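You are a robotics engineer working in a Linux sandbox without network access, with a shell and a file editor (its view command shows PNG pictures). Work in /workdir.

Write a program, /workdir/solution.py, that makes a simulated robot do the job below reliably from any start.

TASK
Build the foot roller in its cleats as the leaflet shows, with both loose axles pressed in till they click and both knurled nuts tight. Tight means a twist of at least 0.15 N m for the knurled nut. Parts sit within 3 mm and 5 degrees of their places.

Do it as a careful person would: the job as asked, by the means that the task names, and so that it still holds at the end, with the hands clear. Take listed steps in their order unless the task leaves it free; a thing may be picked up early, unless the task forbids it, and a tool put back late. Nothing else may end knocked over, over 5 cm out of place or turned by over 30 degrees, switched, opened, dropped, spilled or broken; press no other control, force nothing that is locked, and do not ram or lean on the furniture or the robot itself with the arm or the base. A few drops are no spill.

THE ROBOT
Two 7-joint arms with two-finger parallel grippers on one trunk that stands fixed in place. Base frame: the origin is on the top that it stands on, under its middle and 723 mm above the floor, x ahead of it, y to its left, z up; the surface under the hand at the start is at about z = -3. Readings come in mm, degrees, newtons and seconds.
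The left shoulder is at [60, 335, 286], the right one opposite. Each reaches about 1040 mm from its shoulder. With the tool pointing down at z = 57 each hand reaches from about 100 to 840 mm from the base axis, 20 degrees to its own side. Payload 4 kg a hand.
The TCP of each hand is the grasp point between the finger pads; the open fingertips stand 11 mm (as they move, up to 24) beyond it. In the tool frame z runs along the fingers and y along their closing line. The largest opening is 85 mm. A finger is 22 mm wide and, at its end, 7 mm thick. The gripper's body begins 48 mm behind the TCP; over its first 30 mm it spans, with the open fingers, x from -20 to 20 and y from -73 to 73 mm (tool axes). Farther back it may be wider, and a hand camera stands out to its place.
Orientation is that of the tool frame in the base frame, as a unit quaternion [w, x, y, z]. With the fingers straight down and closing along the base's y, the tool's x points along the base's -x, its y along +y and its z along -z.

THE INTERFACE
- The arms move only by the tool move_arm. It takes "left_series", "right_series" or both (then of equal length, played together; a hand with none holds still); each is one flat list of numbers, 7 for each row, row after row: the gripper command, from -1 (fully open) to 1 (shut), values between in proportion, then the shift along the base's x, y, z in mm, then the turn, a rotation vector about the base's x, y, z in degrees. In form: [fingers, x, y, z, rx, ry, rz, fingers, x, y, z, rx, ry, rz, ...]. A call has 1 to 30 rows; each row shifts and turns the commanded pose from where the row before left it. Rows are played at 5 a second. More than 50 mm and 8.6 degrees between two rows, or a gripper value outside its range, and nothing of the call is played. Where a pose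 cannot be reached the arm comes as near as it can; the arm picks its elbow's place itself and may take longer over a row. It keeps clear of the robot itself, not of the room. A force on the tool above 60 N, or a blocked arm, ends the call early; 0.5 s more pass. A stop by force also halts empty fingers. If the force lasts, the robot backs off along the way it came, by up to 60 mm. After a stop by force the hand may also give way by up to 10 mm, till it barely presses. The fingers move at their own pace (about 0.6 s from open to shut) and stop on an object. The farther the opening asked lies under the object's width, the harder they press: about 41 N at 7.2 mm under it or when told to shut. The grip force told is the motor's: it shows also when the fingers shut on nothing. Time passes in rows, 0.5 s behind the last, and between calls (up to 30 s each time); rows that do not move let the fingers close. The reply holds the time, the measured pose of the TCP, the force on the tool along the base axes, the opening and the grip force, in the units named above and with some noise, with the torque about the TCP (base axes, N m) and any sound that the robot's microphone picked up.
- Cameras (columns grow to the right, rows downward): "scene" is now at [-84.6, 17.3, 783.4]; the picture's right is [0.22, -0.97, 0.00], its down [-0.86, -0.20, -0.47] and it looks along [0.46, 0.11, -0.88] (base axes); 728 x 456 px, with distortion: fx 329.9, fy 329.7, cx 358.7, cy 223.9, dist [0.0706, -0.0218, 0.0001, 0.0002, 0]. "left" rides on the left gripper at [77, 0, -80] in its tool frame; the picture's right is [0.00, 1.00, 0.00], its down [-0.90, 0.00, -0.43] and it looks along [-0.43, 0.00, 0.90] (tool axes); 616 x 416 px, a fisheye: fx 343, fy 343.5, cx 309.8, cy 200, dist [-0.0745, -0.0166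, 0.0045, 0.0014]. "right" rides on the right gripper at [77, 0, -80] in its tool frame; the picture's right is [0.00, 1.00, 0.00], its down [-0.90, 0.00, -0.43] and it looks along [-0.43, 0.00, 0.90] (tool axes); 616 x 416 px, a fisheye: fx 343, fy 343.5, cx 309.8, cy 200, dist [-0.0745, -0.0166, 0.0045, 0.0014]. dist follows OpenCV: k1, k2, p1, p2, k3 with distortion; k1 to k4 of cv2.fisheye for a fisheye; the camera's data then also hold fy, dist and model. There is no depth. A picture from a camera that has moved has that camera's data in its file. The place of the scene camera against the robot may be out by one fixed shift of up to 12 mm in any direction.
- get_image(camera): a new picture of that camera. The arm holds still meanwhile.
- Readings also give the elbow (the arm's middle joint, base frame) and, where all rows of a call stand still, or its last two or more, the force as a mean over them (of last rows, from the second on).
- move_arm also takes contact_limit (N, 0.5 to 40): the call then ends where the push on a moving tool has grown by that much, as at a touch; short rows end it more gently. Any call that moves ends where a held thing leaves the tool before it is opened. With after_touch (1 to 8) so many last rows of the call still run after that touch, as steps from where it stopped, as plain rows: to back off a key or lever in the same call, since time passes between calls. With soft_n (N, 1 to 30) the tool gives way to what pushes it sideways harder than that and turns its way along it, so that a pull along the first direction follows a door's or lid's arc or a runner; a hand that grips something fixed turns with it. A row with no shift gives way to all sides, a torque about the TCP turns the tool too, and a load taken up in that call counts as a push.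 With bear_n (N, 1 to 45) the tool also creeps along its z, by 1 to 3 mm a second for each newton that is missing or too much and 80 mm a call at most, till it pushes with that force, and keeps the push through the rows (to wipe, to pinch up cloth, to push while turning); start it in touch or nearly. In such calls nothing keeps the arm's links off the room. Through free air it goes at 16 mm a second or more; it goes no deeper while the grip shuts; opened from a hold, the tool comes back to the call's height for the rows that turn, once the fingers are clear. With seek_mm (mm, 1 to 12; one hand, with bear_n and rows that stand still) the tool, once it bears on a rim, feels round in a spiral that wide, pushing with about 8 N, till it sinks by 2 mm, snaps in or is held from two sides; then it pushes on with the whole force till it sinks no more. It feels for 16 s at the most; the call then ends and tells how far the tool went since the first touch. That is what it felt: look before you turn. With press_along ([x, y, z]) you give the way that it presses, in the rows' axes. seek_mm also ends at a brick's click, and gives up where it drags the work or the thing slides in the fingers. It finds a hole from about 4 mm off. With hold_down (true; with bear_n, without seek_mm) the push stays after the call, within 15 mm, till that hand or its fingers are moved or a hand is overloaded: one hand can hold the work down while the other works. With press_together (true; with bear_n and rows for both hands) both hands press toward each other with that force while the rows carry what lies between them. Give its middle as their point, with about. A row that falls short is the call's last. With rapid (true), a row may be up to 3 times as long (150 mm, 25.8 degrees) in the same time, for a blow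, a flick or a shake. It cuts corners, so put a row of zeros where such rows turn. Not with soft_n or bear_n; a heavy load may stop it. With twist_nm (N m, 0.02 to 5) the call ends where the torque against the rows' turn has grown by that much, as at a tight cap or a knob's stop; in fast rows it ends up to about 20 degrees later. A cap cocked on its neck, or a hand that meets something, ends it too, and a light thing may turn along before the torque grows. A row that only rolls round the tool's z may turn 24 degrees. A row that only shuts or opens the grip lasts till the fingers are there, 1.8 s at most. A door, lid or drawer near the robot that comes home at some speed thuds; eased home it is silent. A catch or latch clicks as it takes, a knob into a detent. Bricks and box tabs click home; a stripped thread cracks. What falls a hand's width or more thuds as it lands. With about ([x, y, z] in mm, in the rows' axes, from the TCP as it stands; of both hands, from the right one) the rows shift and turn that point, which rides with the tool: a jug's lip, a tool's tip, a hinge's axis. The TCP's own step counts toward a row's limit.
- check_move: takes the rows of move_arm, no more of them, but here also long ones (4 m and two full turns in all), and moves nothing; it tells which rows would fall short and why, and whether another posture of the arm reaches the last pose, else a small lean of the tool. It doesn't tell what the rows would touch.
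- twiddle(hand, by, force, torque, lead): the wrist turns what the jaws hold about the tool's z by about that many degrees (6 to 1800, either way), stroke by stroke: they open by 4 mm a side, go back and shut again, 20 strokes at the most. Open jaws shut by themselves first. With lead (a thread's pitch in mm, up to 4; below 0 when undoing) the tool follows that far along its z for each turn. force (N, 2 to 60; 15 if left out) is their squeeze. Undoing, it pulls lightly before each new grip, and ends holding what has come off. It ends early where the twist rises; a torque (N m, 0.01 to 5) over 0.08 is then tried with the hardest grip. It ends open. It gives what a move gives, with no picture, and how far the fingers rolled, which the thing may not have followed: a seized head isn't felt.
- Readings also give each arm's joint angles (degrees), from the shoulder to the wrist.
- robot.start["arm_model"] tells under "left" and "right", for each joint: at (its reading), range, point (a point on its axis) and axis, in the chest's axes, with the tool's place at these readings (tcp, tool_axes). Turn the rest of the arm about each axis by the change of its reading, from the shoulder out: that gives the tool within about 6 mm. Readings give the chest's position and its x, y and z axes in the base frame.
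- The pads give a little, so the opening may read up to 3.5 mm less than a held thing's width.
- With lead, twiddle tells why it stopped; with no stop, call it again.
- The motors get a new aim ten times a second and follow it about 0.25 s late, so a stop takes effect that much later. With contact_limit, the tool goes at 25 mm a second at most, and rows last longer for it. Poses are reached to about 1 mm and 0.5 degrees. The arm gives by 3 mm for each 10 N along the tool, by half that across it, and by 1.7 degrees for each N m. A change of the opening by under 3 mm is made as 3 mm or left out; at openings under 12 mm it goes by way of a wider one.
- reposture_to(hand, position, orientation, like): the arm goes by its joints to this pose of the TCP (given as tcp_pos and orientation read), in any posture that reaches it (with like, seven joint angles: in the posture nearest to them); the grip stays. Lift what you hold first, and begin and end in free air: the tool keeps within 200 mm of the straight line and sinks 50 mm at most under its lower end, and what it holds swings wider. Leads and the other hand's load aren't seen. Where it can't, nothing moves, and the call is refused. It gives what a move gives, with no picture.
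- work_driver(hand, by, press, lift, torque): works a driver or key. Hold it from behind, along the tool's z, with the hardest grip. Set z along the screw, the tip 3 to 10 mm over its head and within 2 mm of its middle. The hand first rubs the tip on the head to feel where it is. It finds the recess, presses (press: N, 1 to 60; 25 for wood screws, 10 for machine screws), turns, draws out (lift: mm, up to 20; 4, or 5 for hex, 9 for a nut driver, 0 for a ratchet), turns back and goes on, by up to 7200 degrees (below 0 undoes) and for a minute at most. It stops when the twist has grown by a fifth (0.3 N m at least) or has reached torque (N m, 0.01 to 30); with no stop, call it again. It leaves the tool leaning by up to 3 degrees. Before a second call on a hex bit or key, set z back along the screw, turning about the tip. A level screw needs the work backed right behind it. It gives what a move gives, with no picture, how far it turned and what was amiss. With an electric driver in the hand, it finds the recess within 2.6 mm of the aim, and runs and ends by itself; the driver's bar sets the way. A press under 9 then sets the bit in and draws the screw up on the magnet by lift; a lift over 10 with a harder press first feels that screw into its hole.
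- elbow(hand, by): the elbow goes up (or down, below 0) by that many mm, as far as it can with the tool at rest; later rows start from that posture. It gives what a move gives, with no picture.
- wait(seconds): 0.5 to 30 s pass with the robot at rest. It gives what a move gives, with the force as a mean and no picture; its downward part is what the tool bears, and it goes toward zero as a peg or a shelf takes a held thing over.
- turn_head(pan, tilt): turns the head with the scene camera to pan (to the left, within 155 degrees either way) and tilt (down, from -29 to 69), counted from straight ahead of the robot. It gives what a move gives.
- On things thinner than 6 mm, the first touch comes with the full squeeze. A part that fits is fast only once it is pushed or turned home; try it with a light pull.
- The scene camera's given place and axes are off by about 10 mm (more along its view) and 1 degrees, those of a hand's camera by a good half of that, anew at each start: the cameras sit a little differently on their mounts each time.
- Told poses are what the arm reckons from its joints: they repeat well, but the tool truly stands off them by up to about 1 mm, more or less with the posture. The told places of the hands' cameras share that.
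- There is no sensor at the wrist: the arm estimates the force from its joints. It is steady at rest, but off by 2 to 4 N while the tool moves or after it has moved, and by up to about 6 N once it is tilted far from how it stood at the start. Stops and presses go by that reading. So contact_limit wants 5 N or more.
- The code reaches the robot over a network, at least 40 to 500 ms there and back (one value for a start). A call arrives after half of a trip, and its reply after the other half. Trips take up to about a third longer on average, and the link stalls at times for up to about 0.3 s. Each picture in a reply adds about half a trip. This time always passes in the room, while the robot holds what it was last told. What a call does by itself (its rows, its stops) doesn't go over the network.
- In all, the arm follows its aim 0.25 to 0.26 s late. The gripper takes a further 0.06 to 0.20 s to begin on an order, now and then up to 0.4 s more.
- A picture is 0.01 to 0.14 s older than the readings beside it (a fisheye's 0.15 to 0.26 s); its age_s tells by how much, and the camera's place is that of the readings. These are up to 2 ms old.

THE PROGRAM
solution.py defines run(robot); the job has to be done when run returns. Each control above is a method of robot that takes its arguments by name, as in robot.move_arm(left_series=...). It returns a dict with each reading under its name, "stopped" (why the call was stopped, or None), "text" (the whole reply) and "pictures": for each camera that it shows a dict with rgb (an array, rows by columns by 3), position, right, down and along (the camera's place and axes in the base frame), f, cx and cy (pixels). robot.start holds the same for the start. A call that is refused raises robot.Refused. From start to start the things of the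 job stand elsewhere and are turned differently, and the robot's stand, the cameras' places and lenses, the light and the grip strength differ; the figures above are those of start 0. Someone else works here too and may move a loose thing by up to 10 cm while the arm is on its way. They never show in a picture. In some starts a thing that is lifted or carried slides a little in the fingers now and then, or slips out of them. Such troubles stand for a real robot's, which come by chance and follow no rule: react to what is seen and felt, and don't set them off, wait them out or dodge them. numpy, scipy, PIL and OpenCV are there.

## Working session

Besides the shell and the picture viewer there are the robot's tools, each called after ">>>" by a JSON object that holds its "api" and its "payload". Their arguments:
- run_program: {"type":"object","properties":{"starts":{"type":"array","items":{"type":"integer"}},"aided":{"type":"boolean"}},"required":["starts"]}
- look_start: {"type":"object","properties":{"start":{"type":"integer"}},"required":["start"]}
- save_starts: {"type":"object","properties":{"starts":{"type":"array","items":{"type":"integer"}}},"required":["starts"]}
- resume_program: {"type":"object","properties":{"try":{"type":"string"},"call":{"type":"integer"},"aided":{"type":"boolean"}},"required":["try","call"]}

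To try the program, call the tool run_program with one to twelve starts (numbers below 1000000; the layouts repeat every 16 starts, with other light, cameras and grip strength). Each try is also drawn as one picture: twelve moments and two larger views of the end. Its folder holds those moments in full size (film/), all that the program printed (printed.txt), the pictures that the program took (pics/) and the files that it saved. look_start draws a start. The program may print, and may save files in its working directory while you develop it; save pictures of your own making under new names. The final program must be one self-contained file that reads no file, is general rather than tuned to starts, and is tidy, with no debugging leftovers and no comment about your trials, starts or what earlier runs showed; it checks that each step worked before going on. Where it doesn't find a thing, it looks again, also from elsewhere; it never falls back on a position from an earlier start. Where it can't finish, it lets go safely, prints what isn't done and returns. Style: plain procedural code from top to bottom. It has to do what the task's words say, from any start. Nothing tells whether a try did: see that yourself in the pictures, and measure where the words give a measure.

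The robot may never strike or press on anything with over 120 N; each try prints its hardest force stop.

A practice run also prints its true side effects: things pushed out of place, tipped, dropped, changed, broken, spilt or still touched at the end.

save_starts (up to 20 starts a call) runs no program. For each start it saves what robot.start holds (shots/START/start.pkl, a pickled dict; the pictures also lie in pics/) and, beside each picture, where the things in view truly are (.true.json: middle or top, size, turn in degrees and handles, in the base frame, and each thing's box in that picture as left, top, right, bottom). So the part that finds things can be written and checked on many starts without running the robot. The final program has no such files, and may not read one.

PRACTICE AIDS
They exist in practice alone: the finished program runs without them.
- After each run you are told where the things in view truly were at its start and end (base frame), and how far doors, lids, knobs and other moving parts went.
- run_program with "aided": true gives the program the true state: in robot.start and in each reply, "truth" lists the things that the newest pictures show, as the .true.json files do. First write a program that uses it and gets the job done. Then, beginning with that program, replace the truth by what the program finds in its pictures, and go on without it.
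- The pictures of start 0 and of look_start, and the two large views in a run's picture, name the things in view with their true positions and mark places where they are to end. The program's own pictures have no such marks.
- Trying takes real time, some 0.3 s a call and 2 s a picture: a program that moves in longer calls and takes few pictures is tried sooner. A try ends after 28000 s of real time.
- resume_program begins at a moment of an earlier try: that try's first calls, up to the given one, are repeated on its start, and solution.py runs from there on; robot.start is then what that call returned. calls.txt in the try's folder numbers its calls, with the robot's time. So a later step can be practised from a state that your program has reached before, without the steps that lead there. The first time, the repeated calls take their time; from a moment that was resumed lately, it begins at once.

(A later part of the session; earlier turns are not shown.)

```bash
cd /workdir && cat src/40_mat.py src/45_calib.py src/50_parts.py
```

```text
# ------------------------------------------------------------------ the mat and the cleats

def find_mat(view):
    """The green mat as a rectangle: x away from the robot, y along its length."""
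    cells = grid(np.arange(90, 760, 3.0), np.arange(-750, 900, 3.0), 10)
    pixels = project(view, cells)
    bright = sample(view.green, pixels)
    lit = (bright > 0.4 * np.median(bright)) & (sample(view.warmth, pixels) < 0.25)
    green = ndimage.median_filter(sample(view.greenness, pixels), 5)
    low, high = np.percentile(green[lit], [45, 92])
    labels, _ = ndimage.label(ndimage.binary_opening(lit & (green > (low + high) / 2), None, 3))
    sizes = np.bincount(labels.ravel(), labels.ravel() > 0)
    mask = sizes[labels] > 0.1 * sizes.max()
    if high - low < 0.06 or mask.sum() < 1000:
        return None
    centre, (span, depth), angle = cv2.minAreaRect(cells[mask][:, :2].astype(np.float32))
    if span < depth:
        span, depth, angle = depth, span, angle + 90
    if not (740 < span < 930 and 260 < depth < 390):
        return None
    yaw = wrap(angle + 90, 180)
    return Record(centre=np.array([*centre, 10.0]), axes=about_z(yaw), yaw=yaw,
                  half=np.array([depth, span]) / 2)


def find_cleats(view, mat):
    """The middle of the dark cheek that has a pale cleat along either side."""
    cells = from_frame(mat, grid(np.arange(-200, 200, 2.0), np.arange(-420, 420, 2.0), 14))
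    pixels = project(view, cells)
    warm = np.clip(sample(view.warmth, pixels) / 0.3, 0, 1)
    green = sample(view.green, pixels)
    pale = np.clip(green / np.median(green), 0, 1.3)
    cheek = ndimage.uniform_filter(warm, (112, 15))
    middle = ndimage.uniform_filter(pale, (64, 15))
    strip = ndimage.maximum_filter(ndimage.uniform_filter(warm * pale, (64, 3)), (1, 4))
    score = cheek**4 * (np.minimum(np.roll(strip, 14, 1), np.roll(strip, -14, 1)) - middle)
    row, column = np.unravel_index(np.argmax(score), score.shape)
    if score[row, column] < 0.04:
        return None
    along = largest_patch(ndimage.uniform_filter(warm, (3, 19))[:, column] > 0.65)
    return cells[along, column].mean(axis=0)


def steepest(view, image, starts, ends):
    """On each line between two points, the pixel where the image rises fastest, and by how much."""
    first, last = project(view, starts), project(view, ends)
    shares = np.linspace(0, 1, 41)
    pixels = first[:, None] + shares[None, :, None] * (last - first)[:, None]
    spacing = np.mean(length(last - first)) / 40
    rise_per_pixel = ndimage.gaussian_filter1d(sample(image, pixels), 0.6 / spacing, axis=1, order=1,
                                               mode="nearest") / spacing
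    lines, best = np.arange(len(pixels)), np.argmax(rise_per_pixel, axis=1)
    return pixels[lines, best], rise_per_pixel[lines, best]


def hole_middle(view, centre, radius):
    """The pixel in the middle of a dark hole in a level face, or None if there is no round hole."""
    spokes = ring(UP, 28)
    for reach in (3.0, 2.0, 2.0):
        rim, rises = steepest(view, view.red, centre + (radius - reach) * spokes,
                              centre + (radius + reach) * spokes)
        points = on_level(view, rim, centre[2])
        centre = centre + 2 * (points - centre).mean(axis=0)
    radii = length(points - centre)
    is_round = np.std(radii) < 0.4 and abs(np.mean(radii) - radius) < 1.2
    if is_round and np.percentile(rises, 10) > 1.5 and in_sight(view, rim).all():
        return project(view, centre)
    return None


def base_holes(view, middle):
    """The pixels of the near and the far hole of the cheek in the cleats, or None."""
    frame = Record(centre=middle, axes=job.mat.axes)
    cells = from_frame(frame, grid(np.arange(-75, 75.5), np.arange(-48, 48.5)))
    shade = np.log(sample(view.red, project(view, cells)) + 1)
    around = [ndimage.shift(shade, 9 * spoke[:2], order=0, mode="nearest") for spoke in ring(UP, 10)]
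    score = np.min(around, axis=0) - ndimage.gaussian_filter(shade, 2.5)
    pair = ndimage.maximum_filter(score, 5)
    pair = np.minimum(pair[:-50], pair[50:])
    row, column = np.unravel_index(np.argmax(pair), pair.shape)
    pixels = []
    for first in (row, row + 50):
        window = np.s_[max(first - 4, 0):first + 5, max(column - 4, 0):column + 5]
        pixels.append(hole_middle(view, cells[window].reshape(-1, 3)[np.argmax(score[window])], 5.9))
    return None if any(pixel is None for pixel in pixels) else np.array(pixels)


def fit_mount(sights, middle):
    """The camera's mount and the two holes that agree best with all sights (view, pixels)."""
    def misses(p):
        holes = p[[[6, 7, 10], [8, 9, 10]]]
        rows = [(project(remounted(view, p[:6]), holes) - pixels).ravel() for view, pixels in sights]
        return np.concatenate([p[:3] / 6, p[3:6] / 0.6, np.concatenate(rows) / 0.3])

    fit = least_squares(misses, [0] * 6 + [*middle[:2], *middle])
    fit = least_squares(misses, fit.x, loss="cauchy", f_scale=2)
    p = fit.x
    say("mount", p[:6], "holes", p[6:], "worst", 0.3 * np.abs(fit.fun[6:]).reshape(-1, 4).max(axis=1), "pitch", length(p[8:10] - p[6:8]), "yaw", heading(p[8:10] - p[6:8]))  # DEV
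    return Record(mount=p[:6], near=p[[6, 7, 10]], far=p[[8, 9, 10]],
                  misses=0.3 * np.abs(fit.fun[6:]).reshape(-1, 4).max(axis=1),
                  doubt=np.sqrt(np.diag(np.linalg.inv(fit.jac.T @ fit.jac)))[:3].max())


def measure_mat(views):
    """Sets the mat's four edges where the hand cameras see them."""
    mat = job.mat
    limits = np.array([-mat.half, mat.half])
    for axis, end in ((0, 0), (0, 1), (1, 0), (1, 1)):
        line = np.zeros((40, 3))
        line[:, axis], line[:, 1 - axis] = limits[end, axis], np.linspace(*0.8 * limits[:, 1 - axis], 40)
        line, out, found = from_frame(mat, line), (2 * end - 1) * mat.axes[:, axis], []
        for view in views:
            points = line[in_sight(view, project(view, line + 40 * out))
                          & in_sight(view, project(view, line - 40 * out))]
            if len(points) and (view.centre - line[0]) @ out < 30:
                for reach in (40, 6):
                    pixels, _ = steepest(view, cv2.GaussianBlur(view.greenness, (0, 0), 1.5),
                                         points + reach * out, points - reach * out)
                    points = on_level(view, pixels, mat.centre[2])
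                found += list(to_frame(mat, points)[:, axis])
        if found:
            limits[end, axis] = np.median(found)
    mat.centre, mat.half = from_frame(mat, [*limits.mean(axis=0), 0]), (limits[1] - limits[0]) / 2


def leaflet_space(mat, margin):
    """The room that the leaflet takes, leaning back behind the middle of the mat."""
    return box(from_frame(mat, [mat.half[0] + 205, 0, 62]), mat.axes @ about_y(30),
               np.array([110, 215, 160]) + margin)


# ------------------------------------------------------------------ finding the parts

def make_part(kind, centre, axis=UP):
    """A part of this job's size. Its axis runs along its bore; a cheek's along its length."""
    size = np.array(SIZES[kind]) * job.scale
    part = (box(centre, about_z(heading(axis)), size / 2) if kind == "cheek"
            else cylinder(centre, unit(axis), size[0] / 2, size[1]))
    part.kind, part.failures = kind, 0
    return part


def tilt_of(part):
    """How far the part's bore is from upright."""
    return np.degrees(np.arccos(min(abs(part.axes[2, 2]), 1)))


def outline(view, solid):
    """Points round the solid's outline as the view has it, and the way out from each."""
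    if len(solid.half) == 2:
        narrower, shorter = TAPERS.get(solid.kind, (0, 0))
        local = np.vstack([radius * ring(UP, 30) + end * half * UP for end in (-1, 1)
                           for radius, half in (solid.half - [narrower, 0], solid.half - [0, shorter])])
    else:
        local = solid.half * [(x, y, z) for x in (-1, 1) for y in (-1, 1) for z in (-1, 1)]
    corners = from_frame(solid, local)
    sight, toward = unit(solid.centre - view.centre), corners - view.centre
    flat = toward @ np.column_stack(across(sight)) / (toward @ sight)[:, None]
    loop = corners[cv2.convexHull(flat.astype(np.float32), returnPoints=False).ravel()]
    sides = np.roll(loop, -1, axis=0) - loop
    ends = np.cumsum(length(sides))
    at = np.arange(0.5, ends[-1], np.sqrt(ends[-1]) / 4.5)
    side = np.searchsorted(ends, at)
    points = loop[side] + sides[side] - unit(sides[side]) * (ends[side] - at)[:, None]
    out = unit(np.cross(sides[side], points - view.centre))
    return points, out * np.sign(np.sum(out * (points - solid.centre), axis=1))[:, None]


def bore_rims(view, part):
    """Points round the mouths of the part's bores that face the view, and the way in from each."""
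    normal = part.axes[:, 2] * np.sign(part.axes[:, 2] @ (view.centre - part.centre))
    places = ROW * job.scale if part.kind == "cheek" else [0.0]
    spokes = np.tile(ring(normal, 20), (len(places), 1))
    mouths = part.centre + part.half[-1] * normal + np.outer(np.repeat(places, 20), part.axes[:, 0])
    points = mouths + BORES[part.kind] / 2 * job.scale * spokes
    inward = unit(np.cross(np.cross(normal, spokes), points - view.centre))
    facing = unit(view.centre - mouths) @ normal > 0.5
    return points[facing], (inward * -np.sign(np.sum(inward * spokes, axis=1))[:, None])[facing]


def edges(view, points, ways, reach, onto_ground):
    """How far along each way the wood or brass ends; NaN where no such edge is seen."""
    steps = np.arange(-reach - 3, reach + 3, 0.25)
    pixels = project(view, points[:, None] + steps[:, None] * ways[:, None])
    per_pixel = 1 / np.mean(length(pixels[:, 1] - pixels[:, 0]))
    fall = -ndimage.gaussian_filter1d(sample(view.tint, pixels), 0.7 * per_pixel, axis=1, order=1)
    fall *= per_pixel * (np.abs(steps) <= reach) * in_sight(view, pixels)
    if onto_ground:
        warmth = sample(view.warmth, pixels)
        inner, outer = (np.roll(warmth, int(round(by * per_pixel)), axis=1) for by in (2, -2.5))
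        fall *= (inner > outer + 0.12) & (outer < 0.1 + 0.12 * inner)
    offsets = np.where(fall.max(axis=1) > 1.5, steps[np.argmax(fall, axis=1)], np.nan)
    return offsets, in_sight(view, pixels[:, len(steps) // 2])


def fit_part(part, views, reaches=(5, 3, 2, 2), play=(20, 20, 20, 30, 30, 30)):
    """The part moved onto its edges in the views, by about play (shift, turn) at the most.

    The result's "match" is the share of its edges in sight that the pictures bear out.
    """
    fitted = Record(**vars(part))
    give = np.array([*play[:3], *np.radians(play[3:]), 0.5])
    total = np.zeros(7)
    fitted.match = 0.0
    for reach in reaches:
        rows, offsets = [], []
        for view in views:
            traces = [(*outline(view, fitted), True)]
            if part.kind in BORES and reach <= 3:
                traces.append((*bore_rims(view, fitted), False))
            for points, ways, onto_ground in traces:
                if len(points):
                    found, seen = edges(view, points, ways, reach, onto_ground)
                    offsets.append(found[seen])
                    rows.append(np.column_stack([ways, np.cross(points - fitted.centre, ways),
                                                 np.ones(len(ways))])[seen])
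        rows, offsets = np.vstack(rows), np.concatenate(offsets)
        expected, found = len(offsets), ~np.isnan(offsets)
        if found.sum() < 12:
            fitted.match = 0.0
            break
        rows, offsets, step = rows[found], offsets[found], np.zeros(7)
        for tolerance in reach * np.array([1, 0.5, 0.3]):
            weighted = rows.T / (1 + ((offsets - rows @ step) / tolerance) ** 2)
            step = np.linalg.solve(weighted @ rows + np.diag(give**-2), weighted @ offsets - total / give**2)
        total[:6] += step[:6]
        fitted.centre = fitted.centre + step[:3]
        fitted.axes = turn_matrix(np.degrees(step[3:6])) @ fitted.axes
        fitted.match = np.sum(np.abs(offsets - rows @ step) < 0.7) / expected * (abs(step[6]) < 1.2)
        fitted.grow = step[6]  # DEV
    return fitted


def ground_level(points):
    """The height of the mat, or else the table, under the points."""
    on_mat = (np.abs(to_frame(job.mat, points)[..., :2]) < job.mat.half).all(axis=-1)
    return np.where(on_mat, job.mat.centre[2], job.table)


def occupied(views, cells, heights):
    """Which cells look like wood or brass, at these heights, in nearly all views that show them."""
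    seen, warm = np.zeros((2, *cells.shape[:-1]))
    for height in heights:
        points = cells + height * UP
        for view in views:
            pixels = project(view, points)
            shown = in_sight(view, pixels) & (unit(view.centre - points)[..., 2] > 0.6)
            seen += shown
            warm[shown] += sample(view.warmth, pixels[shown]) > 0.16
    return (warm >= 2 * len(heights)) & (warm > 0.79 * seen) & (distance(job.leaflet, cells) > 0)


def views_of(views, point, count=5):
    """The nearest views that show the point with some room round it."""
    near = point + 22 * ring(UP, 6)
    showing = [view for view in views if in_sight(view, project(view, near)).all()]
    return sorted(showing, key=lambda view: length(view.centre - point))[:count]


def hue(views, point):
    """How yellow (above 0) or red the thing at the point is, against the bare table."""
    hues = []
    for view in views:
        spokes = ring(unit(point - view.centre), 12)
        own = project(view, point + np.vstack([5 * spokes, 9 * spokes]))
        near = point + np.vstack([radius * ring(UP, 16) for radius in (35, 50)])
        bare = sample(view.warmth, project(view, near)) < 0.15
        if bare.any():
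            ground = sample(view.greenness, project(view, near)) - 0.12 * (ground_level(near) > job.table)
            hues.append(np.median((sample(view.greenness, own) - np.median(ground[bare]))
                                  / np.maximum(sample(view.warmth, own), 0.2)))
    return np.median(hues) if hues else 0.0


def standing(kind, point):
    """A part that stands upright on the ground at this point."""
    part = make_part(kind, point)
    part.centre = np.array([*point[:2], ground_level(point) + part.half[-1]])
    return part


def round_part_at(views, point):
    """The roller or nut that best explains the views at this place, however it lies."""
    views = views_of(views, point)
    if len(views) < 2:
        return None
    kinds = ["fluted"] if hue(views, point) < 0.04 else ["grooved", "nut"]
    tried = []
    for kind in kinds:
        for level in set(ground_level(point + 10 * ring(UP, 8))):
            part = make_part(kind, point)
            part.centre = np.array([*point[:2], level + part.half[1]])
            tried.append(fit_part(part, views, (8, 5, 3, 2), UPRIGHT))
    upright = max(tried, key=lambda part: part.match)
    if upright.match > 0.68:
        return upright
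    for kind in kinds:
        for axis in [*unit(1.5 * UP + ring(UP, 4) @ job.mat.axes.T), *ring(UP, 8)[:4] @ job.mat.axes.T]:
            part = make_part(kind, standing(kind, point).centre, axis)
            part = fit_part(part, views, (8, 6, 5, 4, 3, 2))
            tried += [part] if tilt_of(part) > 10 and part.match > upright.match + 0.06 else []
    return max(tried, key=lambda part: part.match)


def open_end(views, nut):
    """The way that the nut's hole faces, from which of its ends is dark in the middle; or None."""
    votes = []
    for view in views_of(views, nut.centre, 8):
        facing = unit(view.centre - nut.centre) @ nut.axes[:, 2]
        normal = nut.axes[:, 2] * np.sign(facing)
        face = nut.centre + nut.half[1] * normal
        if unit(view.centre - face) @ normal > 0.4:
            middle, rim = (sample(view.green, project(view, face + radius * ring(normal, 12)))
                           for radius in (2.2, 8))
            shade = np.percentile(middle, 25) / np.median(rim)
            votes.append(facing * np.clip((0.8 - shade) / 0.15, -1, 2))
    nut.votes = np.array(votes)  # DEV
    return nut.axes[:, 2] * np.sign(sum(votes)) if abs(sum(votes)) > 0.55 else None


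def long_part_in(views, cells, mask, kind):
    """The cheek, or an axle, that lies flat within the mask; or None."""
    span, breadth = np.sort(SIZES[kind])[::-1][:2] * job.scale
    offsets = grid(np.arange(-120, 121, CELL), np.arange(-120, 121, CELL))
    best = (0.6, None, None)
    for yaw in range(0, 180, 3):
        along, aside = np.abs(offsets @ about_z(yaw)).transpose(2, 0, 1)[:2]
        inside = (along < span / 2) & (aside < breadth / 2 - 1)
        beside = (along < span / 2 + 14) & (aside < breadth / 2 + 14) & ~inside
        shape = (inside / inside.sum() - 0.4 * beside / beside.sum()).astype(np.float32)
        score = cv2.filter2D(mask.astype(np.float32), -1, shape, borderType=cv2.BORDER_CONSTANT)
        if score.max() > best[0]:
            best = (score.max(), cells[score > score.max() - 1e-4][0], yaw + job.mat.yaw)
    _, centre, yaw = best
    if centre is None or len(views_of(views, centre)) < 2:
        return None
    part = fit_part(make_part(kind, centre, about_z(yaw)[:, 0]), views_of(views, centre), (8, 6, 4, 3, 2))
    return part if part.match > 0.35 else None


def peaks(cells, mask, least):
    """The middles of the mask's round patches that are at least so far from its border."""
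    depth = ndimage.gaussian_filter(ndimage.distance_transform_edt(mask), 1) * CELL
    found = []
    while depth.max() > least and len(found) < 40:
        found.append(cells.reshape(-1, 3)[np.argmax(depth)])
        depth[length(cells[..., :2] - found[-1][:2]) < depth.max() + 11] = 0
    return found


def clear_of(solids, cells, margin):
    mask = np.ones(cells.shape[:-1], bool)
    for solid in solids:
        mask &= distance(solid, cells) > margin
    return mask


def standing_axles(views, cells):
    """The axles that stand in their sockets. A socket is noted as a fixed thing."""
    axles = []
    mask = occupied(views, cells, (40, 65, 90, 115)) & (distance(job.base, cells) > 15)
    for point in peaks(cells, mask, 2.2):
        near = views_of(views, point + 70 * UP)
        if len(near) >= 2:
            axle = fit_part(standing("axle", point), near, (5, 3, 2), UPRIGHT)
            if axle.match > 0.27 and clear_of(axles, axle.centre, 15):
                axles.append(axle)
                foot = axle.centre - axle.half[1] * UP
                if clear_of(job.sockets, foot, 0):
                    job.sockets.append(post(foot, 16.5 * job.scale, 25))
    return axles


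def find_parts(views, middle, half):
    """All loose parts within a rectangle that is set square to the mat."""
    cells = from_frame(Record(centre=middle, axes=job.mat.axes),
                       grid(np.arange(-half[0], half[0], CELL), np.arange(-half[1], half[1], CELL)))
    cells[..., 2] = ground_level(cells)
    parts = standing_axles(views, cells)
    mask = ndimage.binary_closing(occupied(views, cells, [7]), iterations=4)
    cells += 7 * UP
    mask &= clear_of(job.fixed + job.sockets, cells, 4)
    for kind in ("cheek", "axle"):
        part = long_part_in(views, cells, mask, kind)
        if part is not None:
            parts.append(part)
            mask &= distance(part, cells) > 4
    for point in peaks(cells, mask, 6.5):
        part = round_part_at(views, point)
        if part is not None and part.match <= 0.33: say("   poor", part.kind, part.centre, "match", part.match, "grow", part.grow, "tilt", tilt_of(part))  # DEV
        if part is not None and part.match > 0.33 and clear_of(parts + job.fixed, part.centre, 6):
            part.opens = open_end(views, part) if part.kind == "nut" else None
            part.hue = hue(views_of(views, point), point)  # DEV
            parts.append(part)
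    for part in parts: say("   seen", part.kind, part.centre, "match", part.match, "grow", part.grow, "hue", getattr(part, "hue", ""), "tilt", tilt_of(part), getattr(part, "opens", ""), getattr(part, "votes", ""))  # DEV
    return parts
```

```bash
cd /workdir && cat src/55_survey.py src/60_grasp.py
```

```text
# ------------------------------------------------------------------ getting to know the workplace

def find_workplace():
    """Finds the mat and the cleats roughly, with the head's camera. Returns the cleats' middle."""
    view = make_view(job.now["pictures"]["scene"])
    for pan in (15, 0, 30, -15, 15):
        job.mat = find_mat(view)
        cleats = None if job.mat is None else find_cleats(view, job.mat)
        if cleats is not None:
            job.table = job.mat.centre[2] - MAT_THICKNESS
            job.leaflet = leaflet_space(job.mat, 15)
            job.fixed = [box(job.mat.centre, job.mat.axes, [*job.mat.half, 160])]
            return cleats
        note(job.robot.turn_head(pan=pan, tilt=60))
        view = look("scene")
    raise Trouble("the mat with the cleats is not to be seen")


def view_of_cleats(hand, cleats, turn, pitch, place):
    """A picture of the cleats with the hand so turned and its camera at about this place."""
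    yaw = heading(cleats - shoulder(hand)) + 180 + turn
    return look_from(hand, [camera_pose(cleats + about_z(yaw) @ (np.array(place) * [near, near, 1] + up * UP),
                                        yaw, pitch * near)
                            for near in (1, 0.7, 0.4, 0) for up in (0, 25, 50, 90)])


def view_from_above(hand, spot, height=380):
    """A picture down on the ground from about over this spot."""
    away = unit((spot - shoulder(hand)) * [1, 1, 0])
    return look_from(hand, [camera_pose(spot + aside * away + (height + up) * UP, job.mat.yaw + 180, pitch)
                            for aside in (0, 50, -50, 100, -100, 160, -160) for up in (0, -40, 40)
                            for pitch in (-12, 0, 12)])


def views_of_half(hand, shift=0):
    """Pictures of the hand's half of the mat and of the table round it."""
    job.opening[hand] = FULL_OPENING
    spots = [(130, 70), (-40, 70), (-40, 240), (130, 240), (150, 410), (0, 430)]
    views = [view_from_above(hand, from_frame(job.mat, [x + shift, SIDE[hand] * (y + abs(shift)), 0]))
             for x, y in spots]
    return [view for view in views if view is not None]


def calibrate(hand, cleats):
    """Finds the hand camera's mount, and the base cheek as this arm has it, from the two holes.

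    Returns the pictures of this hand's half of the table, which serve for both.
    """
    _DEV.tag = "cal"  # DEV
    stands = [(90, 0, (-30, 150, 255)), (90, 25, (-110, -130, 230)), (90, -20, (-130, 0, 280)),
              (-90, -20, (-130, 0, 280)), (-90, 25, (-110, 130, 230)), (-90, 0, (-30, -150, 255))]
    views = [view_of_cleats(hand, cleats, *stand) for stand in stands[::-SIDE[hand]]]
    _DEV.tag = "survey"  # DEV
    half = views_of_half(hand)
    for turn in (0, 50, -50, None):
        sights = [(view, base_holes(view, cleats)) for view in views + half if view is not None]
        sights = [sight for sight in sights if sight[1] is not None]
        fit = fit_mount(sights, cleats) if len(sights) >= 4 else None
        if fit is not None: say("   doubt", fit.doubt, [s[0].n for s in sights])  # DEV
        if fit is not None and np.sum(fit.misses < 1) >= 5 and fit.doubt < (2 if turn is None else 1.4):
            break
        if turn is None:
            raise Trouble(f"the {hand} camera does not find the holes of the base cheek")
        views += [view_of_cleats(hand, cleats, turn, pitch, place) for _, pitch, place in stands[:3]]
    job.mount[hand] = fit.mount
    job.top[hand] = Record(centre=(fit.near + fit.far) / 2, axes=about_z(heading(fit.far - fit.near)),
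                           scale=length(fit.far - fit.near) / (ROW[2] - ROW[1]))
    return half


def agree_on_height(views):
    """Shifts both cameras along their tools till they see the base cheek at the same height."""
    level = np.mean([job.top[hand].centre[2] for hand in SIDE])
    for hand in SIDE:
        view = next(view for view in views if view.camera == hand)
        job.mount[hand][:3] += (job.top[hand].centre[2] - level) * view.tool.axes[:, 2] @ view.axes
        job.top[hand].centre[2] = level
    return [remounted(view, job.mount[view.camera]) for view in views]


def learn_workplace():
    """Finds the cleats, the mat and all loose parts."""
    cleats = find_workplace()
    views = agree_on_height(calibrate("left", cleats) + calibrate("right", cleats))
    left, right = job.top["left"], job.top["right"]
    job.scale = (left.scale + right.scale) / 2
    thickness = SIZES["cheek"][2] * job.scale
    job.base = make_part("cheek", (left.centre + right.centre - thickness * UP) / 2,
                         left.axes[:, 0] + right.axes[:, 0])
    mat = job.mat
    mat.centre = np.array([*(mat.centre + job.base.centre - cleats)[:2], job.base.centre[2] - thickness / 2])
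    mat.axes, mat.yaw = job.base.axes, heading(job.base.axes[:, 0])
    job.table = mat.centre[2] - MAT_THICKNESS * job.scale
    measure_mat(views)
    job.leaflet = leaflet_space(mat, 3)
    job.fixed = [box(job.base.centre, job.base.axes, job.base.half + [10, 10, 0])]
    job.fixed += [post(from_frame(job.base, [x * job.scale, 0, thickness / 2]), 6, STUD_HEIGHT * job.scale)
                  for x in ROW[[0, 3]]]
    say("scale", job.scale, "mat", mat.centre, mat.half, "left-right", left.centre - right.centre)  # DEV
    job.parts = find_parts(views, mat.centre, mat.half + 200)


def survey(shift):
    """Finds all loose parts anew, from places that are shifted against the first ones."""
    _DEV.tag = "survey%d" % _DEV.calls  # DEV
    hands = sorted(SIDE, key=job.parked.get)
    views = views_of_half(hands[0], shift) + views_of_half(hands[1], shift)
    job.parts = find_parts(views, job.mat.centre, job.mat.half + 200)


# ------------------------------------------------------------------ planning a grip

def grip_pose(part, yaw, pitch, offset):
    """The tool's pose that has the part's middle at this offset from the TCP."""
    axes = tool_axes(yaw, pitch)
    return Record(centre=part.centre - axes @ offset, axes=axes)


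def top_offset(part):
    """Where the middle of an upright part lies in the tool frame when it is held for fitting."""
    return UP * (fingertips(2 * part.half[-2]) - GRIP_DEPTH[part.kind] + part.half[-1])


def make_grip(hand, part, yaw, pitch, offset, breadth):
    """A grip that is come down on from straight above. Its room is below 0 if that cannot be."""
    pose = grip_pose(part, yaw, pitch, offset)
    lift = 90 if part.kind == "axle" else 55
    grip = Record(hand=hand, pose=pose, over=shifted(pose, lift * UP), yaw=yaw, pitch=pitch,
                  offset=offset, breadth=breadth, opening=breadth + 14, room=-1.0)
    if reaches(hand, pose) and can_stand(hand, grip.over, grip.opening):
        grip.room = min(hand_room(hand, shifted(pose, up * UP), grip.opening, obstacles(part))
                        for up in (0, lift / 2))
    return grip


def top_grip(hands, part):
    """The best grip from which one of the hands can fit the part as it stands, or None."""
    if tilt_of(part) > 8 or (part.kind == "nut" and (part.opens is None or part.opens[2] > 0)):
        return None
    home = job.mat.yaw + 180
    yaws = (heading(part.axes[:, 0]) + np.array([0, 180]) if part.kind == "cheek"
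            else home + np.arange(-180, 180, 15))
    grips = [make_grip(hand, part, yaw, 0, top_offset(part), 2 * part.half[-2])
             for hand in hands for yaw in yaws]
    return max((grip for grip in grips if grip.room > 1), default=None,
               key=lambda grip: min(grip.room, 6) - abs(wrap(grip.yaw - home)) / 45 - 3 * job.parked[grip.hand])


def sturdy_offset(grip_at, part, pitches, depths, breadth):
    """The deepest offset at which the fingertips keep off the ground at both pitches."""
    tips = fingertips(breadth)
    for ahead in np.arange(tips - 17, tips - 2.5, 1.5):
        for aside in (0, 2, -2, 4, -4):
            lowest = [(tips - ahead) * np.cos(np.radians(pitch))
                      + 11 * abs(np.sin(np.radians(pitch))) - aside * np.sin(np.radians(pitch))
                      for pitch in pitches]
            if all(low < depth for low, depth in zip(lowest, depths)):
                grip = grip_at(np.array([aside, 0, ahead]))
                if grip.room > 1.8:
                    return grip
    return None


def turning_grips(hand, part, upright):
    """Grips by which the hand can put the part down upright, or else on its side; easiest first.

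    The part turns about the closing line as the tool goes from the grip's pitch to its "then".
    """
    radius, half = part.half
    axis = part.axes[:, 2]
    downs = [part.opens] if part.kind == "nut" and part.opens is not None else [axis, -axis]
    yaws = job.mat.yaw + np.arange(0, 360, 30) if tilt_of(part) < 8 else heading(axis) + np.array([0, 180])
    ways = []
    for yaw in yaws:
        for down in downs:
            along = heading([-down[2], down @ about_z(yaw)[:, 0]])
            for goal in [0] if upright else [-90, 90]:
                ways += [(yaw, pitch, wrap(pitch - along + goal), 2 * radius) for pitch in range(-65, 50, 5)]
        if not upright and tilt_of(part) > 80 and part.kind != "axle":
            ways += [(yaw + 90, pitch, pitch, 2 * half) for pitch in range(-60, 50, 15)]
    ways = [way for way in ways if -66 < way[2] < 48]
    ways.sort(key=lambda way: max(abs(way[1]), abs(way[2])) + abs(wrap(way[0] - 180)) / 30)
    for yaw, pitch, then, breadth in ways:
        if reaches(hand, grip_pose(part, yaw, pitch, 12 * UP)):
            depths = (part.centre[2] - job.table - 1, (half if upright else radius) - 0.5)
            grip = sturdy_offset(lambda offset: make_grip(hand, part, yaw, pitch, offset, breadth),
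                                 part, (pitch, then), depths, breadth)
            if grip is not None:
                grip.then = then
                yield grip


def free_spots(part):
    """Places on the mat with room round them, those on the part's way to the cleats first."""
    deep, wide = job.mat.half - 40
    spots = from_frame(job.mat, grid(np.arange(-deep, deep, 30), np.arange(-wide, wide, 30))).reshape(-1, 3)
    others = job.fixed + job.sockets + [other for other in job.parts if other is not part]
    room = np.min([distance(solid, spots + 8 * UP) for solid in others], axis=0)
    cost = length(spots - part.centre) + 0.8 * length(spots - job.base.centre) - 6 * np.minimum(room, 70)
    return [spots[i] for i in np.argsort(cost) if room[i] > 34]


def landing(grip, part, hands):
    """The grip at which to set the part down, so that one of the hands can take it further."""
    held = in_hand(grip.pose, part)
    start = posture(grip.hand, grip.pose)
    for spot in free_spots(part)[:60]:
        options = []
        for yaw in job.mat.yaw + np.arange(0, 360, 30):
            put = carried(Record(centre=spot, axes=tool_axes(yaw, grip.then)), held)
            put.centre = spot + UP * (put.half[-1] if tilt_of(put) < 45 else put.half[0])
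            joints = posture(grip.hand, grip_pose(put, yaw, grip.then, grip.offset))
            if joints is not None:
                options.append((np.abs(joints - start) @ [1, 1, 1, 1, 1, 1, 0.5], yaw, put))
        for _, yaw, put in sorted(options, key=lambda option: option[0])[:4]:
            release = make_grip(grip.hand, put, yaw, grip.then, grip.offset, grip.breadth)
            from_above = grip_pose(standing(part.kind, spot), job.mat.yaw + 180, 0, top_offset(part))
            if (release.room > 0 and gap(part_balls(put), obstacles(part)[2:]) > 12
                    and any(reaches(hand, from_above) and reaches(hand, shifted(from_above, 90 * UP))
                            for hand in hands)):
                return release
    return None


def plan_shift(part, hands):
    """A grip and a landing that bring the part nearer to standing ready for one of the hands."""
    for upright in (True, False):
        for hand in sorted(SIDE, key=lambda hand: job.parked[hand]):
            for grip in islice(turning_grips(hand, part, upright), 3):
                release = landing(grip, part, hands)
                if release is not None:
                    return grip, release
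    return None


# ------------------------------------------------------------------ taking a part

def take(grip, part):
    """Looks at the part from just above it, grips it and lifts it."""
    hand = grip.hand
    job.opening[hand] = grip.opening
    travel(hand, grip.over)
    set_fingers(hand, grip.opening)
    _DEV.tag = "hover " + part.kind  # DEV
    view = look(hand)
    upright = tilt_of(part) < 8
    if upright and part.kind == "cheek":
        part.axes = about_z(heading(part.axes[:, 0]))
    seen = fit_part(part, [view], (4, 3, 2, 1.5), UPRIGHT if upright else (5, 5, 0.05, 0.3, 0.3, 5))
    say("   hover", hand, part.kind, seen.centre, "moved", seen.centre - part.centre, "match", seen.match, "grow", getattr(seen, "grow", 0), "grip", grip.yaw, grip.pitch, grip.offset, grip.room)  # DEV
    if seen.match < 0.3:
        raise Trouble(f"the {part.kind} is not where it was")
    turn = about_z(turn_vector(seen.axes @ part.axes.T)[2] if part.kind == "cheek" or not upright else 0)
    pose = Record(centre=seen.centre + turn @ (grip.pose.centre - part.centre), axes=turn @ grip.pose.axes)
    go(hand, shifted(pose, (length(grip.over.centre - grip.pose.centre) - 20) * UP))
    short = 0
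    if move(hand, pose, contact_limit=9):
        short = tool(hand).centre[2] - pose.centre[2]
        go(hand, shifted(pose, (short + 1.5) * UP))
    if short > 2.5 or abs(set_fingers(hand, 0) - grip.breadth) > 4.5:
        set_fingers(hand, grip.opening)
        go(hand, at_height(pose, grip.over.centre[2]))
        raise Trouble(f"the fingers did not get the {part.kind}")
    held = in_hand(tool(hand), seen)
    say("   held", held.centre, "width", width(hand), grip.breadth, job.now[hand + "_wrist_force"], job.now[hand + "_finger_force"])  # DEV
    held.centre[1] = 0
    held.source = Record(**{**vars(grip), "pose": job.aim[hand], "over": shifted(job.aim[hand], 55 * UP)})
    job.held[hand] = held
    job.parts = [other for other in job.parts if other is not part]
    _DEV.tag = "A " + part.kind  # DEV
    look(hand)
    go(hand, held.source.over)


def lower(hand, goal, step=4.0):
    """Feels the way down to the goal. Returns how far above it the hand has met something."""
    stopped = move(hand, goal, step, contact_limit=8)
    if job.held[hand] is not None and width(hand) < 6:
        raise Trouble(f"the {job.held[hand].kind} has slipped out of the fingers")
    return tool(hand).centre[2] - goal.centre[2] if stopped else 0.0


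def seek(hand, force, reach):
    """Feels round for the hole or peg under the held part, and pushes the part on with this force."""
    move(hand, job.aim[hand], rest=4, bear_n=force, seek_mm=reach, press_along=[0, 0, -1])


def let_go(hand, z):
    """Opens the fingers and draws them straight up to the height z."""
    set_fingers(hand, width(hand) + 14)
    job.held[hand] = None
    go(hand, at_height(job.aim[hand], z))


def set_down(release):
    """Sets what the hand holds down, on the ground or into its socket, and lets go of it."""
    hand = release.hand
    travel(hand, release.over)
    if lower(hand, shifted(release.pose, 0.7 * UP)) > 15 and job.held[hand].kind == "axle":
        seek(hand, 10, 10)
    part = carried(tool(hand), job.held[hand])
    if tilt_of(part) < 45 and part.kind != "cheek":
        part = standing(part.kind, part.centre)
        part.opens = -UP
    elif part.kind == "nut":
        part.opens = None
    job.parts.append(part)
    let_go(hand, release.pose.centre[2] + GRIP_DEPTH[part.kind] + 35)


def fetch(kind, hands):
    """Gets a part of this kind into one of the hands, held from above. Returns that hand."""
    for _ in range(5):
        parts = sorted((part for part in job.parts if part.kind == kind),
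                       key=lambda part: length(part.centre - job.base.centre))
        for part in parts:
            grip = top_grip(hands, part)
            if grip is not None:
                take(grip, part)
                return grip.hand
        for part in parts:
            plan = plan_shift(part, hands)
            if plan is not None:
                say("   shift", part.kind, "tilt", tilt_of(part), "to", plan[1].pose.centre, plan[1].yaw, plan[1].pitch)  # DEV
                take(plan[0], part)
                set_down(plan[1])
                break
        else:
            break
    raise Trouble(f"no {kind} is to be had")
```

```bash
cd /workdir && cat src/70_build.py; cat dev/lab.py; cat dev/show.sh dev/brief.sh; ls runs dev
```

```text
# ------------------------------------------------------------------ fitting a part

def seat(hand, step, offset):
    """The tool's pose when the step's part, held at this offset, is in its place.

    The fingers close across the row of axles; for a nut the wrist is wound back for a long stroke.
    """
    top = job.top[hand]
    middle = from_frame(top, np.array([step.place, 0, step.level + SIZES[step.kind][-1] / 2]) * job.scale)
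    yaw = heading(middle - shoulder(hand)) + STROKE / 2 if step.kind == "nut" else heading(top.axes[:, 0])
    axes = tool_axes(yaw + 180)
    return Record(centre=middle - axes @ offset, axes=axes)


def lead_in(step):
    """How far above its place the step's part is when it first can meet the work."""
    return (HOLE_DEPTH if step.kind == "axle" else STUD_HEIGHT - step.level) * job.scale


def hands_for(step):
    """The hands that can fit the step's part."""
    hands = []
    for hand in SIDE:
        home = seat(hand, step, top_offset(make_part(step.kind, job.base.centre)))
        poses = [shifted(home, up * UP) for up in (max(lead_in(step) - 90, 0), lead_in(step) + 30)]
        if step.kind == "nut":
            poses += [turned(home, -angle) for angle in np.linspace(0, STROKE, 7)]
        if all(reaches(hand, pose) for pose in poses):
            hands.append(hand)
    return hands


def height_over(hand, pose):
    return tool(hand).centre[2] - pose.centre[2]


def clicked():
    return "snap" in job.heard or "click" in job.heard


def press_axle(hand, step, home):
    """Presses the axle into its hole till it clicks."""
    job.heard = ""
    for reach in (5, 10):
        lower(hand, shifted(home, 2 * UP), 3)
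        full(hand, home)  # DEV
        if height_over(hand, home) > lead_in(step) - 3:
            seek(hand, 45, reach)
            full(hand, home)  # DEV
        if not clicked():
            move(hand, job.aim[hand], rest=8, bear_n=45)
            full(hand, home)  # DEV
        if clicked():
            return
        move(hand, shifted(job.aim[hand], 20 * UP))
        go(hand, at_height(home, job.aim[hand].centre[2]))
    raise Trouble("the axle did not click in")


def slide_on(hand, step, home):
    """Slides a roller or the cheek down the axles, to its place or till the palm is near their ends."""
    axle_top = SIZES["axle"][1] - HOLE_DEPTH if step.kind == "fluted" else STUD_HEIGHT
    lowest = job.top[hand].centre[2] + axle_top * job.scale - PALM + 5
    goal = at_height(home, max(lowest, home.centre[2] - 5))
    for _ in range(3):
        short = lower(hand, goal)
        full(hand, home)  # DEV
        if short < 2 or height_over(hand, home) < 3:
            return
        seek(hand, 10, 6)
        full(hand, home)  # DEV
        go(hand, shifted(job.aim[hand], 3 * UP))
        goal = at_height(job.aim[hand], goal.centre[2])
    raise Trouble(f"the {step.kind} does not go down")


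def roll(hand, angle, step=24.0, pitch=0.0, **options):
    """Rolls the hand clockwise, sinking by pitch for each turn. Returns how far it got."""
    before, count = joints_of(hand)[6], int(np.ceil(abs(angle) / step))
    way = np.array([0, 0, -pitch * angle / 360, 0, 0, -angle])
    stopped = play(hand, np.outer([0, *[1 / count] * count], way), **options)
    job.aim[hand] = tool(hand) if stopped else turned(shifted(job.aim[hand], way[:3]), -angle)
    return SIDE[hand] * (joints_of(hand)[6] - before) if stopped else angle


def start_nut(hand, home):
    """Sets the nut on its stud and turns it till a light pull shows that the thread has taken."""
    for reach in (0, 4, 7):
        lower(hand, home, 2)
        if reach:
            seek(hand, 10, reach)
        start = job.aim[hand]
        full(hand, home)  # DEV
        done = roll(hand, STROKE, pitch=THREAD_PITCH + 1, twist_nm=TIGHT / 2)
        full(hand, home)  # DEV
        if done == STROKE and move(hand, shifted(job.aim[hand], 7 * UP), 1.4, contact_limit=7):
            full(hand, home)  # DEV
            return start
        roll(hand, -done)
        go(hand, shifted(job.aim[hand], 10 * UP))
        go(hand, at_height(home, job.aim[hand].centre[2]))
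    raise Trouble("the nut does not take to its thread")


def screw_nut(hand, step, home):
    """Runs the nut down its stud, stroke by stroke, and tightens it on the cheek."""
    start = start_nut(hand, home)
    job.held[hand], total, done = None, STROKE, STROKE
    for _ in range(14):
        job.opening[hand] = SIZES["nut"][0] + 12
        roll(hand, -done)
        go(hand, shifted(start, -min(total / 360 * THREAD_PITCH, start.centre[2] - home.centre[2]) * UP))
        job.opening[hand] = 0
        done = roll(hand, STROKE, pitch=THREAD_PITCH, twist_nm=TIGHT / 2)
        total += done
        say("   stroke", done, total, "real", round(time.time() - _DEV.t)); full(hand, home)  # DEV
        if done != STROKE:
            more = roll(hand, 24, 2, twist_nm=TIGHT)
            say("   more", more); full(hand, home)  # DEV
            if more < 24:
                return
            total, done = total + more, done + more
    raise Trouble("the nut does not come tight")


def do_step(step):
    hand = fetch(step.kind, hands_for(step))
    home = seat(hand, step, job.held[hand].centre)
    fitted = carried(home, job.held[hand])
    over = shifted(home, (lead_in(step) + 16) * UP)
    travel(hand, over)
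    _DEV.tag = "B " + step.kind  # DEV
    look(hand)
    checkpoint("over")  # DEV
    try:
        if step.kind == "nut" and _DEV.conf.get("no_screw"): lower(hand, home, 2); full(hand, home)  # DEV
        else:  # DEV
            {"axle": press_axle, "nut": screw_nut}.get(step.kind, slide_on)(hand, step, home)
    except Trouble:
        go(hand, at_height(job.aim[hand], over.centre[2]))
        raise
    job.fixed.append(fitted)
    let_go(hand, job.top[hand].centre[2] + STUD_HEIGHT + 55)


def recover(attempt):
    """After a mishap: puts back what is still held, and looks for all loose parts again."""
    for hand in SIDE:
        if job.held[hand] is not None and width(hand) > 6:
            set_down(job.held[hand].source)
        job.held[hand] = None
    survey((0, 50, -50)[attempt % 3])


def leaflet_steps():
    """What goes where, in the leaflet's order; levels count from the base cheek's top."""
    inner, outer = ROW[[2, 1]], ROW[[3, 0]]
    stack = 4 * SIZES["fluted"][1]
    plan = [("axle", place, -HOLE_DEPTH) for place in inner]
    plan += [("fluted", place, layer * stack / 4) for layer in range(4) for place in inner]
    plan += [("grooved", place, layer * stack / 3) for layer in range(3) for place in outer]
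    plan += [("cheek", 0, stack)] + [("nut", place, stack + SIZES["cheek"][2]) for place in outer]
    return [Record(kind=kind, place=place, level=level) for kind, place, level in plan]


def run(robot):
    vars(job).clear()
    robot = Counted(robot)  # DEV
    job.robot, job.now = robot, robot.start
    job.aim = {hand: tool(hand) for hand in SIDE}
    job.opening = dict.fromkeys(SIDE, FULL_OPENING)
    job.held, job.parked = dict.fromkeys(SIDE), dict.fromkeys(SIDE, False)
    job.mount, job.top, job.parts, job.sockets = {}, {}, [], []
    job.steps, job.heard = leaflet_steps(), ""
    if not resumed():  # DEV
        learn_workplace()
    while job.steps:
        checkpoint("step")  # DEV
        for attempt in range(4):
            try:
                if attempt:
                    recover(attempt - 1)
                do_step(job.steps[0])
                break
            except Trouble as trouble:
                say("TROUBLE", trouble)  # DEV
                checkpoint("trouble")  # DEV
        else:
            return
        job.steps.pop(0)
    say("DONE", "real", round(time.time() - _DEV.t))  # DEV
# offline access to the program's functions and to recorded tries
import glob, json, pickle, sys, os, time
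for f in sorted(glob.glob('/workdir/src/*.py')): exec(compile(open(f).read(), f, 'exec'))
np.set_printoptions(precision=2, suppress=True, linewidth=200)
_DEV=Record(n=0)
def say(*a): print(*[round(float(x), 2) if isinstance(x, (float, np.floating)) else x for x in a])
def rdir(run): return glob.glob(f'/workdir/runs/{run}')[0]
def metas(run): return [pickle.load(open(f,'rb')) for f in sorted(glob.glob(rdir(run)+'/v*.pkl'))]
def load(run, n, state=False, mount=True):
    d=rdir(run); pics=[p for p in sorted(glob.glob(d+'/pics/*.png'),key=lambda p:int(os.path.basename(p).split('_')[0]))][-len(glob.glob(d+'/v*.pkl')):]
    m=pickle.load(open(f'{d}/v{n:03d}.pkl','rb')); p=json.load(open(pics[n-1][:-3]+'json')); p['rgb']=cv2.imread(pics[n-1])[:,:,::-1]
    v=make_view(p); v.rgb=p['rgb']
    for k in ('camera','opening','tool','n','tag'): setattr(v,k,m.get(k))
    if state: vars(job).update(m['job'])
    return remounted(v,job.mount[v.camera]) if mount and v.camera in getattr(job,'mount',{}) else v
def tagged(run, tag, cam=None, **k): return [load(run,m['n'],**k) for m in metas(run) if m['tag']==tag and cam in (None,m['camera'])]
def truth(start):
    seen={}
    if not os.path.exists(f'/workdir/shots/{start}'): start%=16
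    for c in ('scene','left','right'):
        for t in json.load(open(f'/workdir/shots/{start}/pics/000_{c}.true.json'))['things']: seen[(t['name'],tuple(t['centre']))]=t
    return list(seen.values())
def crop(v, P, half=50, size=250, marks=(), img=None):
    c=project(v,P) if len(P)==3 else np.array(P,float); k=size/(2*half)
    M=np.array([[k,0,size/2-k*c[0]],[0,k,size/2-k*c[1]]]); im=cv2.warpAffine(np.ascontiguousarray(v.rgb if img is None else img),M,(size,size),flags=cv2.INTER_CUBIC)
    for pts,col in marks:
        pts=np.asarray(pts)
        if not pts.size: continue
        pts=project(v,pts) if pts.shape[-1]==3 else pts
        for q in pts.reshape(-1,2): cv2.circle(im,tuple(int(round(x*8)) for x in M@[*q,1]),7,col,-1,cv2.LINE_AA,3)
    cv2.putText(im,str(getattr(v,'n','')),(2,12),0,0.45,(255,255,0),1)
    return im
def sheet(ims, cols, name='a'):
    h=max(i.shape[0] for i in ims); w=max(i.shape[1] for i in ims); M=np.zeros((h*((len(ims)+cols-1)//cols),w*cols,3),np.uint8)
    for k,i in enumerate(ims): M[k//cols*h:k//cols*h+i.shape[0],k%cols*w:k%cols*w+i.shape[1]]=i
    cv2.imwrite(f'/workdir/v/{name}.png',M[:,:,::-1])
def plane(v,o,a,b,ra,rb,res,step=10):
    B,A=np.meshgrid(np.arange(rb[0],rb[1],res),np.arange(ra[0],ra[1],res),indexing='ij')
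    uv=project(v,np.array(o,float)+A[...,None]*np.array(a)+B[...,None]*np.array(b)).astype(np.float32)
    im=cv2.remap(np.ascontiguousarray(v.rgb),uv[...,0],uv[...,1],cv2.INTER_CUBIC); g=im.copy()
    for t in range(-2000,2000,step):
        c=(255,0,0) if t==0 else (0,255,255); x=int(round((t-ra[0])/res)); y=int(round((t-rb[0])/res))
        cv2.line(g,(x,0),(x,5000),c,1); cv2.line(g,(0,y),(5000,y),c,1)
    return cv2.addWeighted(im,0.65,g,0.35,0)
def side(v,o,ra,rb,res,step=10): return plane(v,o,unit(np.cross(UP,v.centre-np.array(o))),-UP,ra,rb,res,step)
#!/bin/bash
# show.sh [grep -v pattern] : the last try's log
cd /workdir; date; d=$(ls -d runs/* | tail -1); echo $d; grep -v "${1:-zzzz}" $d/log.txt | sed -E 's/ +/ /g; s/\[ /[/g; s/ \]/]/g' | cut -c1-200
#!/bin/bash
# brief.sh [run prefix] : the notable lines of the last call's tries
cd /workdir; date; n=${1:-$(ls runs | tail -1 | cut -c1-3)}
for d in runs/$n*; do echo "== $d: seen $(awk '/STEP/{exit} / seen /{printf "%s\n",$5}' $d/log.txt | sort | uniq -c | tr -s ' \n' ' ')"
grep -E "TROUBLE|DONE|refused|poor|slid|! " $d/log.txt | grep -vE "hand\): touch'\}|'heard': 'snap'\}" | sed -E 's/ +/ /g; s/\[ /[/g; s/ \]/]/g' | cut -c1-190 | head -${2:-14}; done
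dev:
base0.py
brief.sh
build.sh
conf.json
devtools.py
geo.py
kin0.py
lab.py
mont.py
run_collect.py
show.sh
slides.py
x1.py
x2.py

runs:
002_start0
003_start14
006_start0
006_start13
007_start0
008_start0
009_start0
010_start0
011_start0
012_start0
013_start0
014_start0
015_start0
016_start0
017_start1
017_start2
018_start1
018_start2
018_start3
018_start4
```

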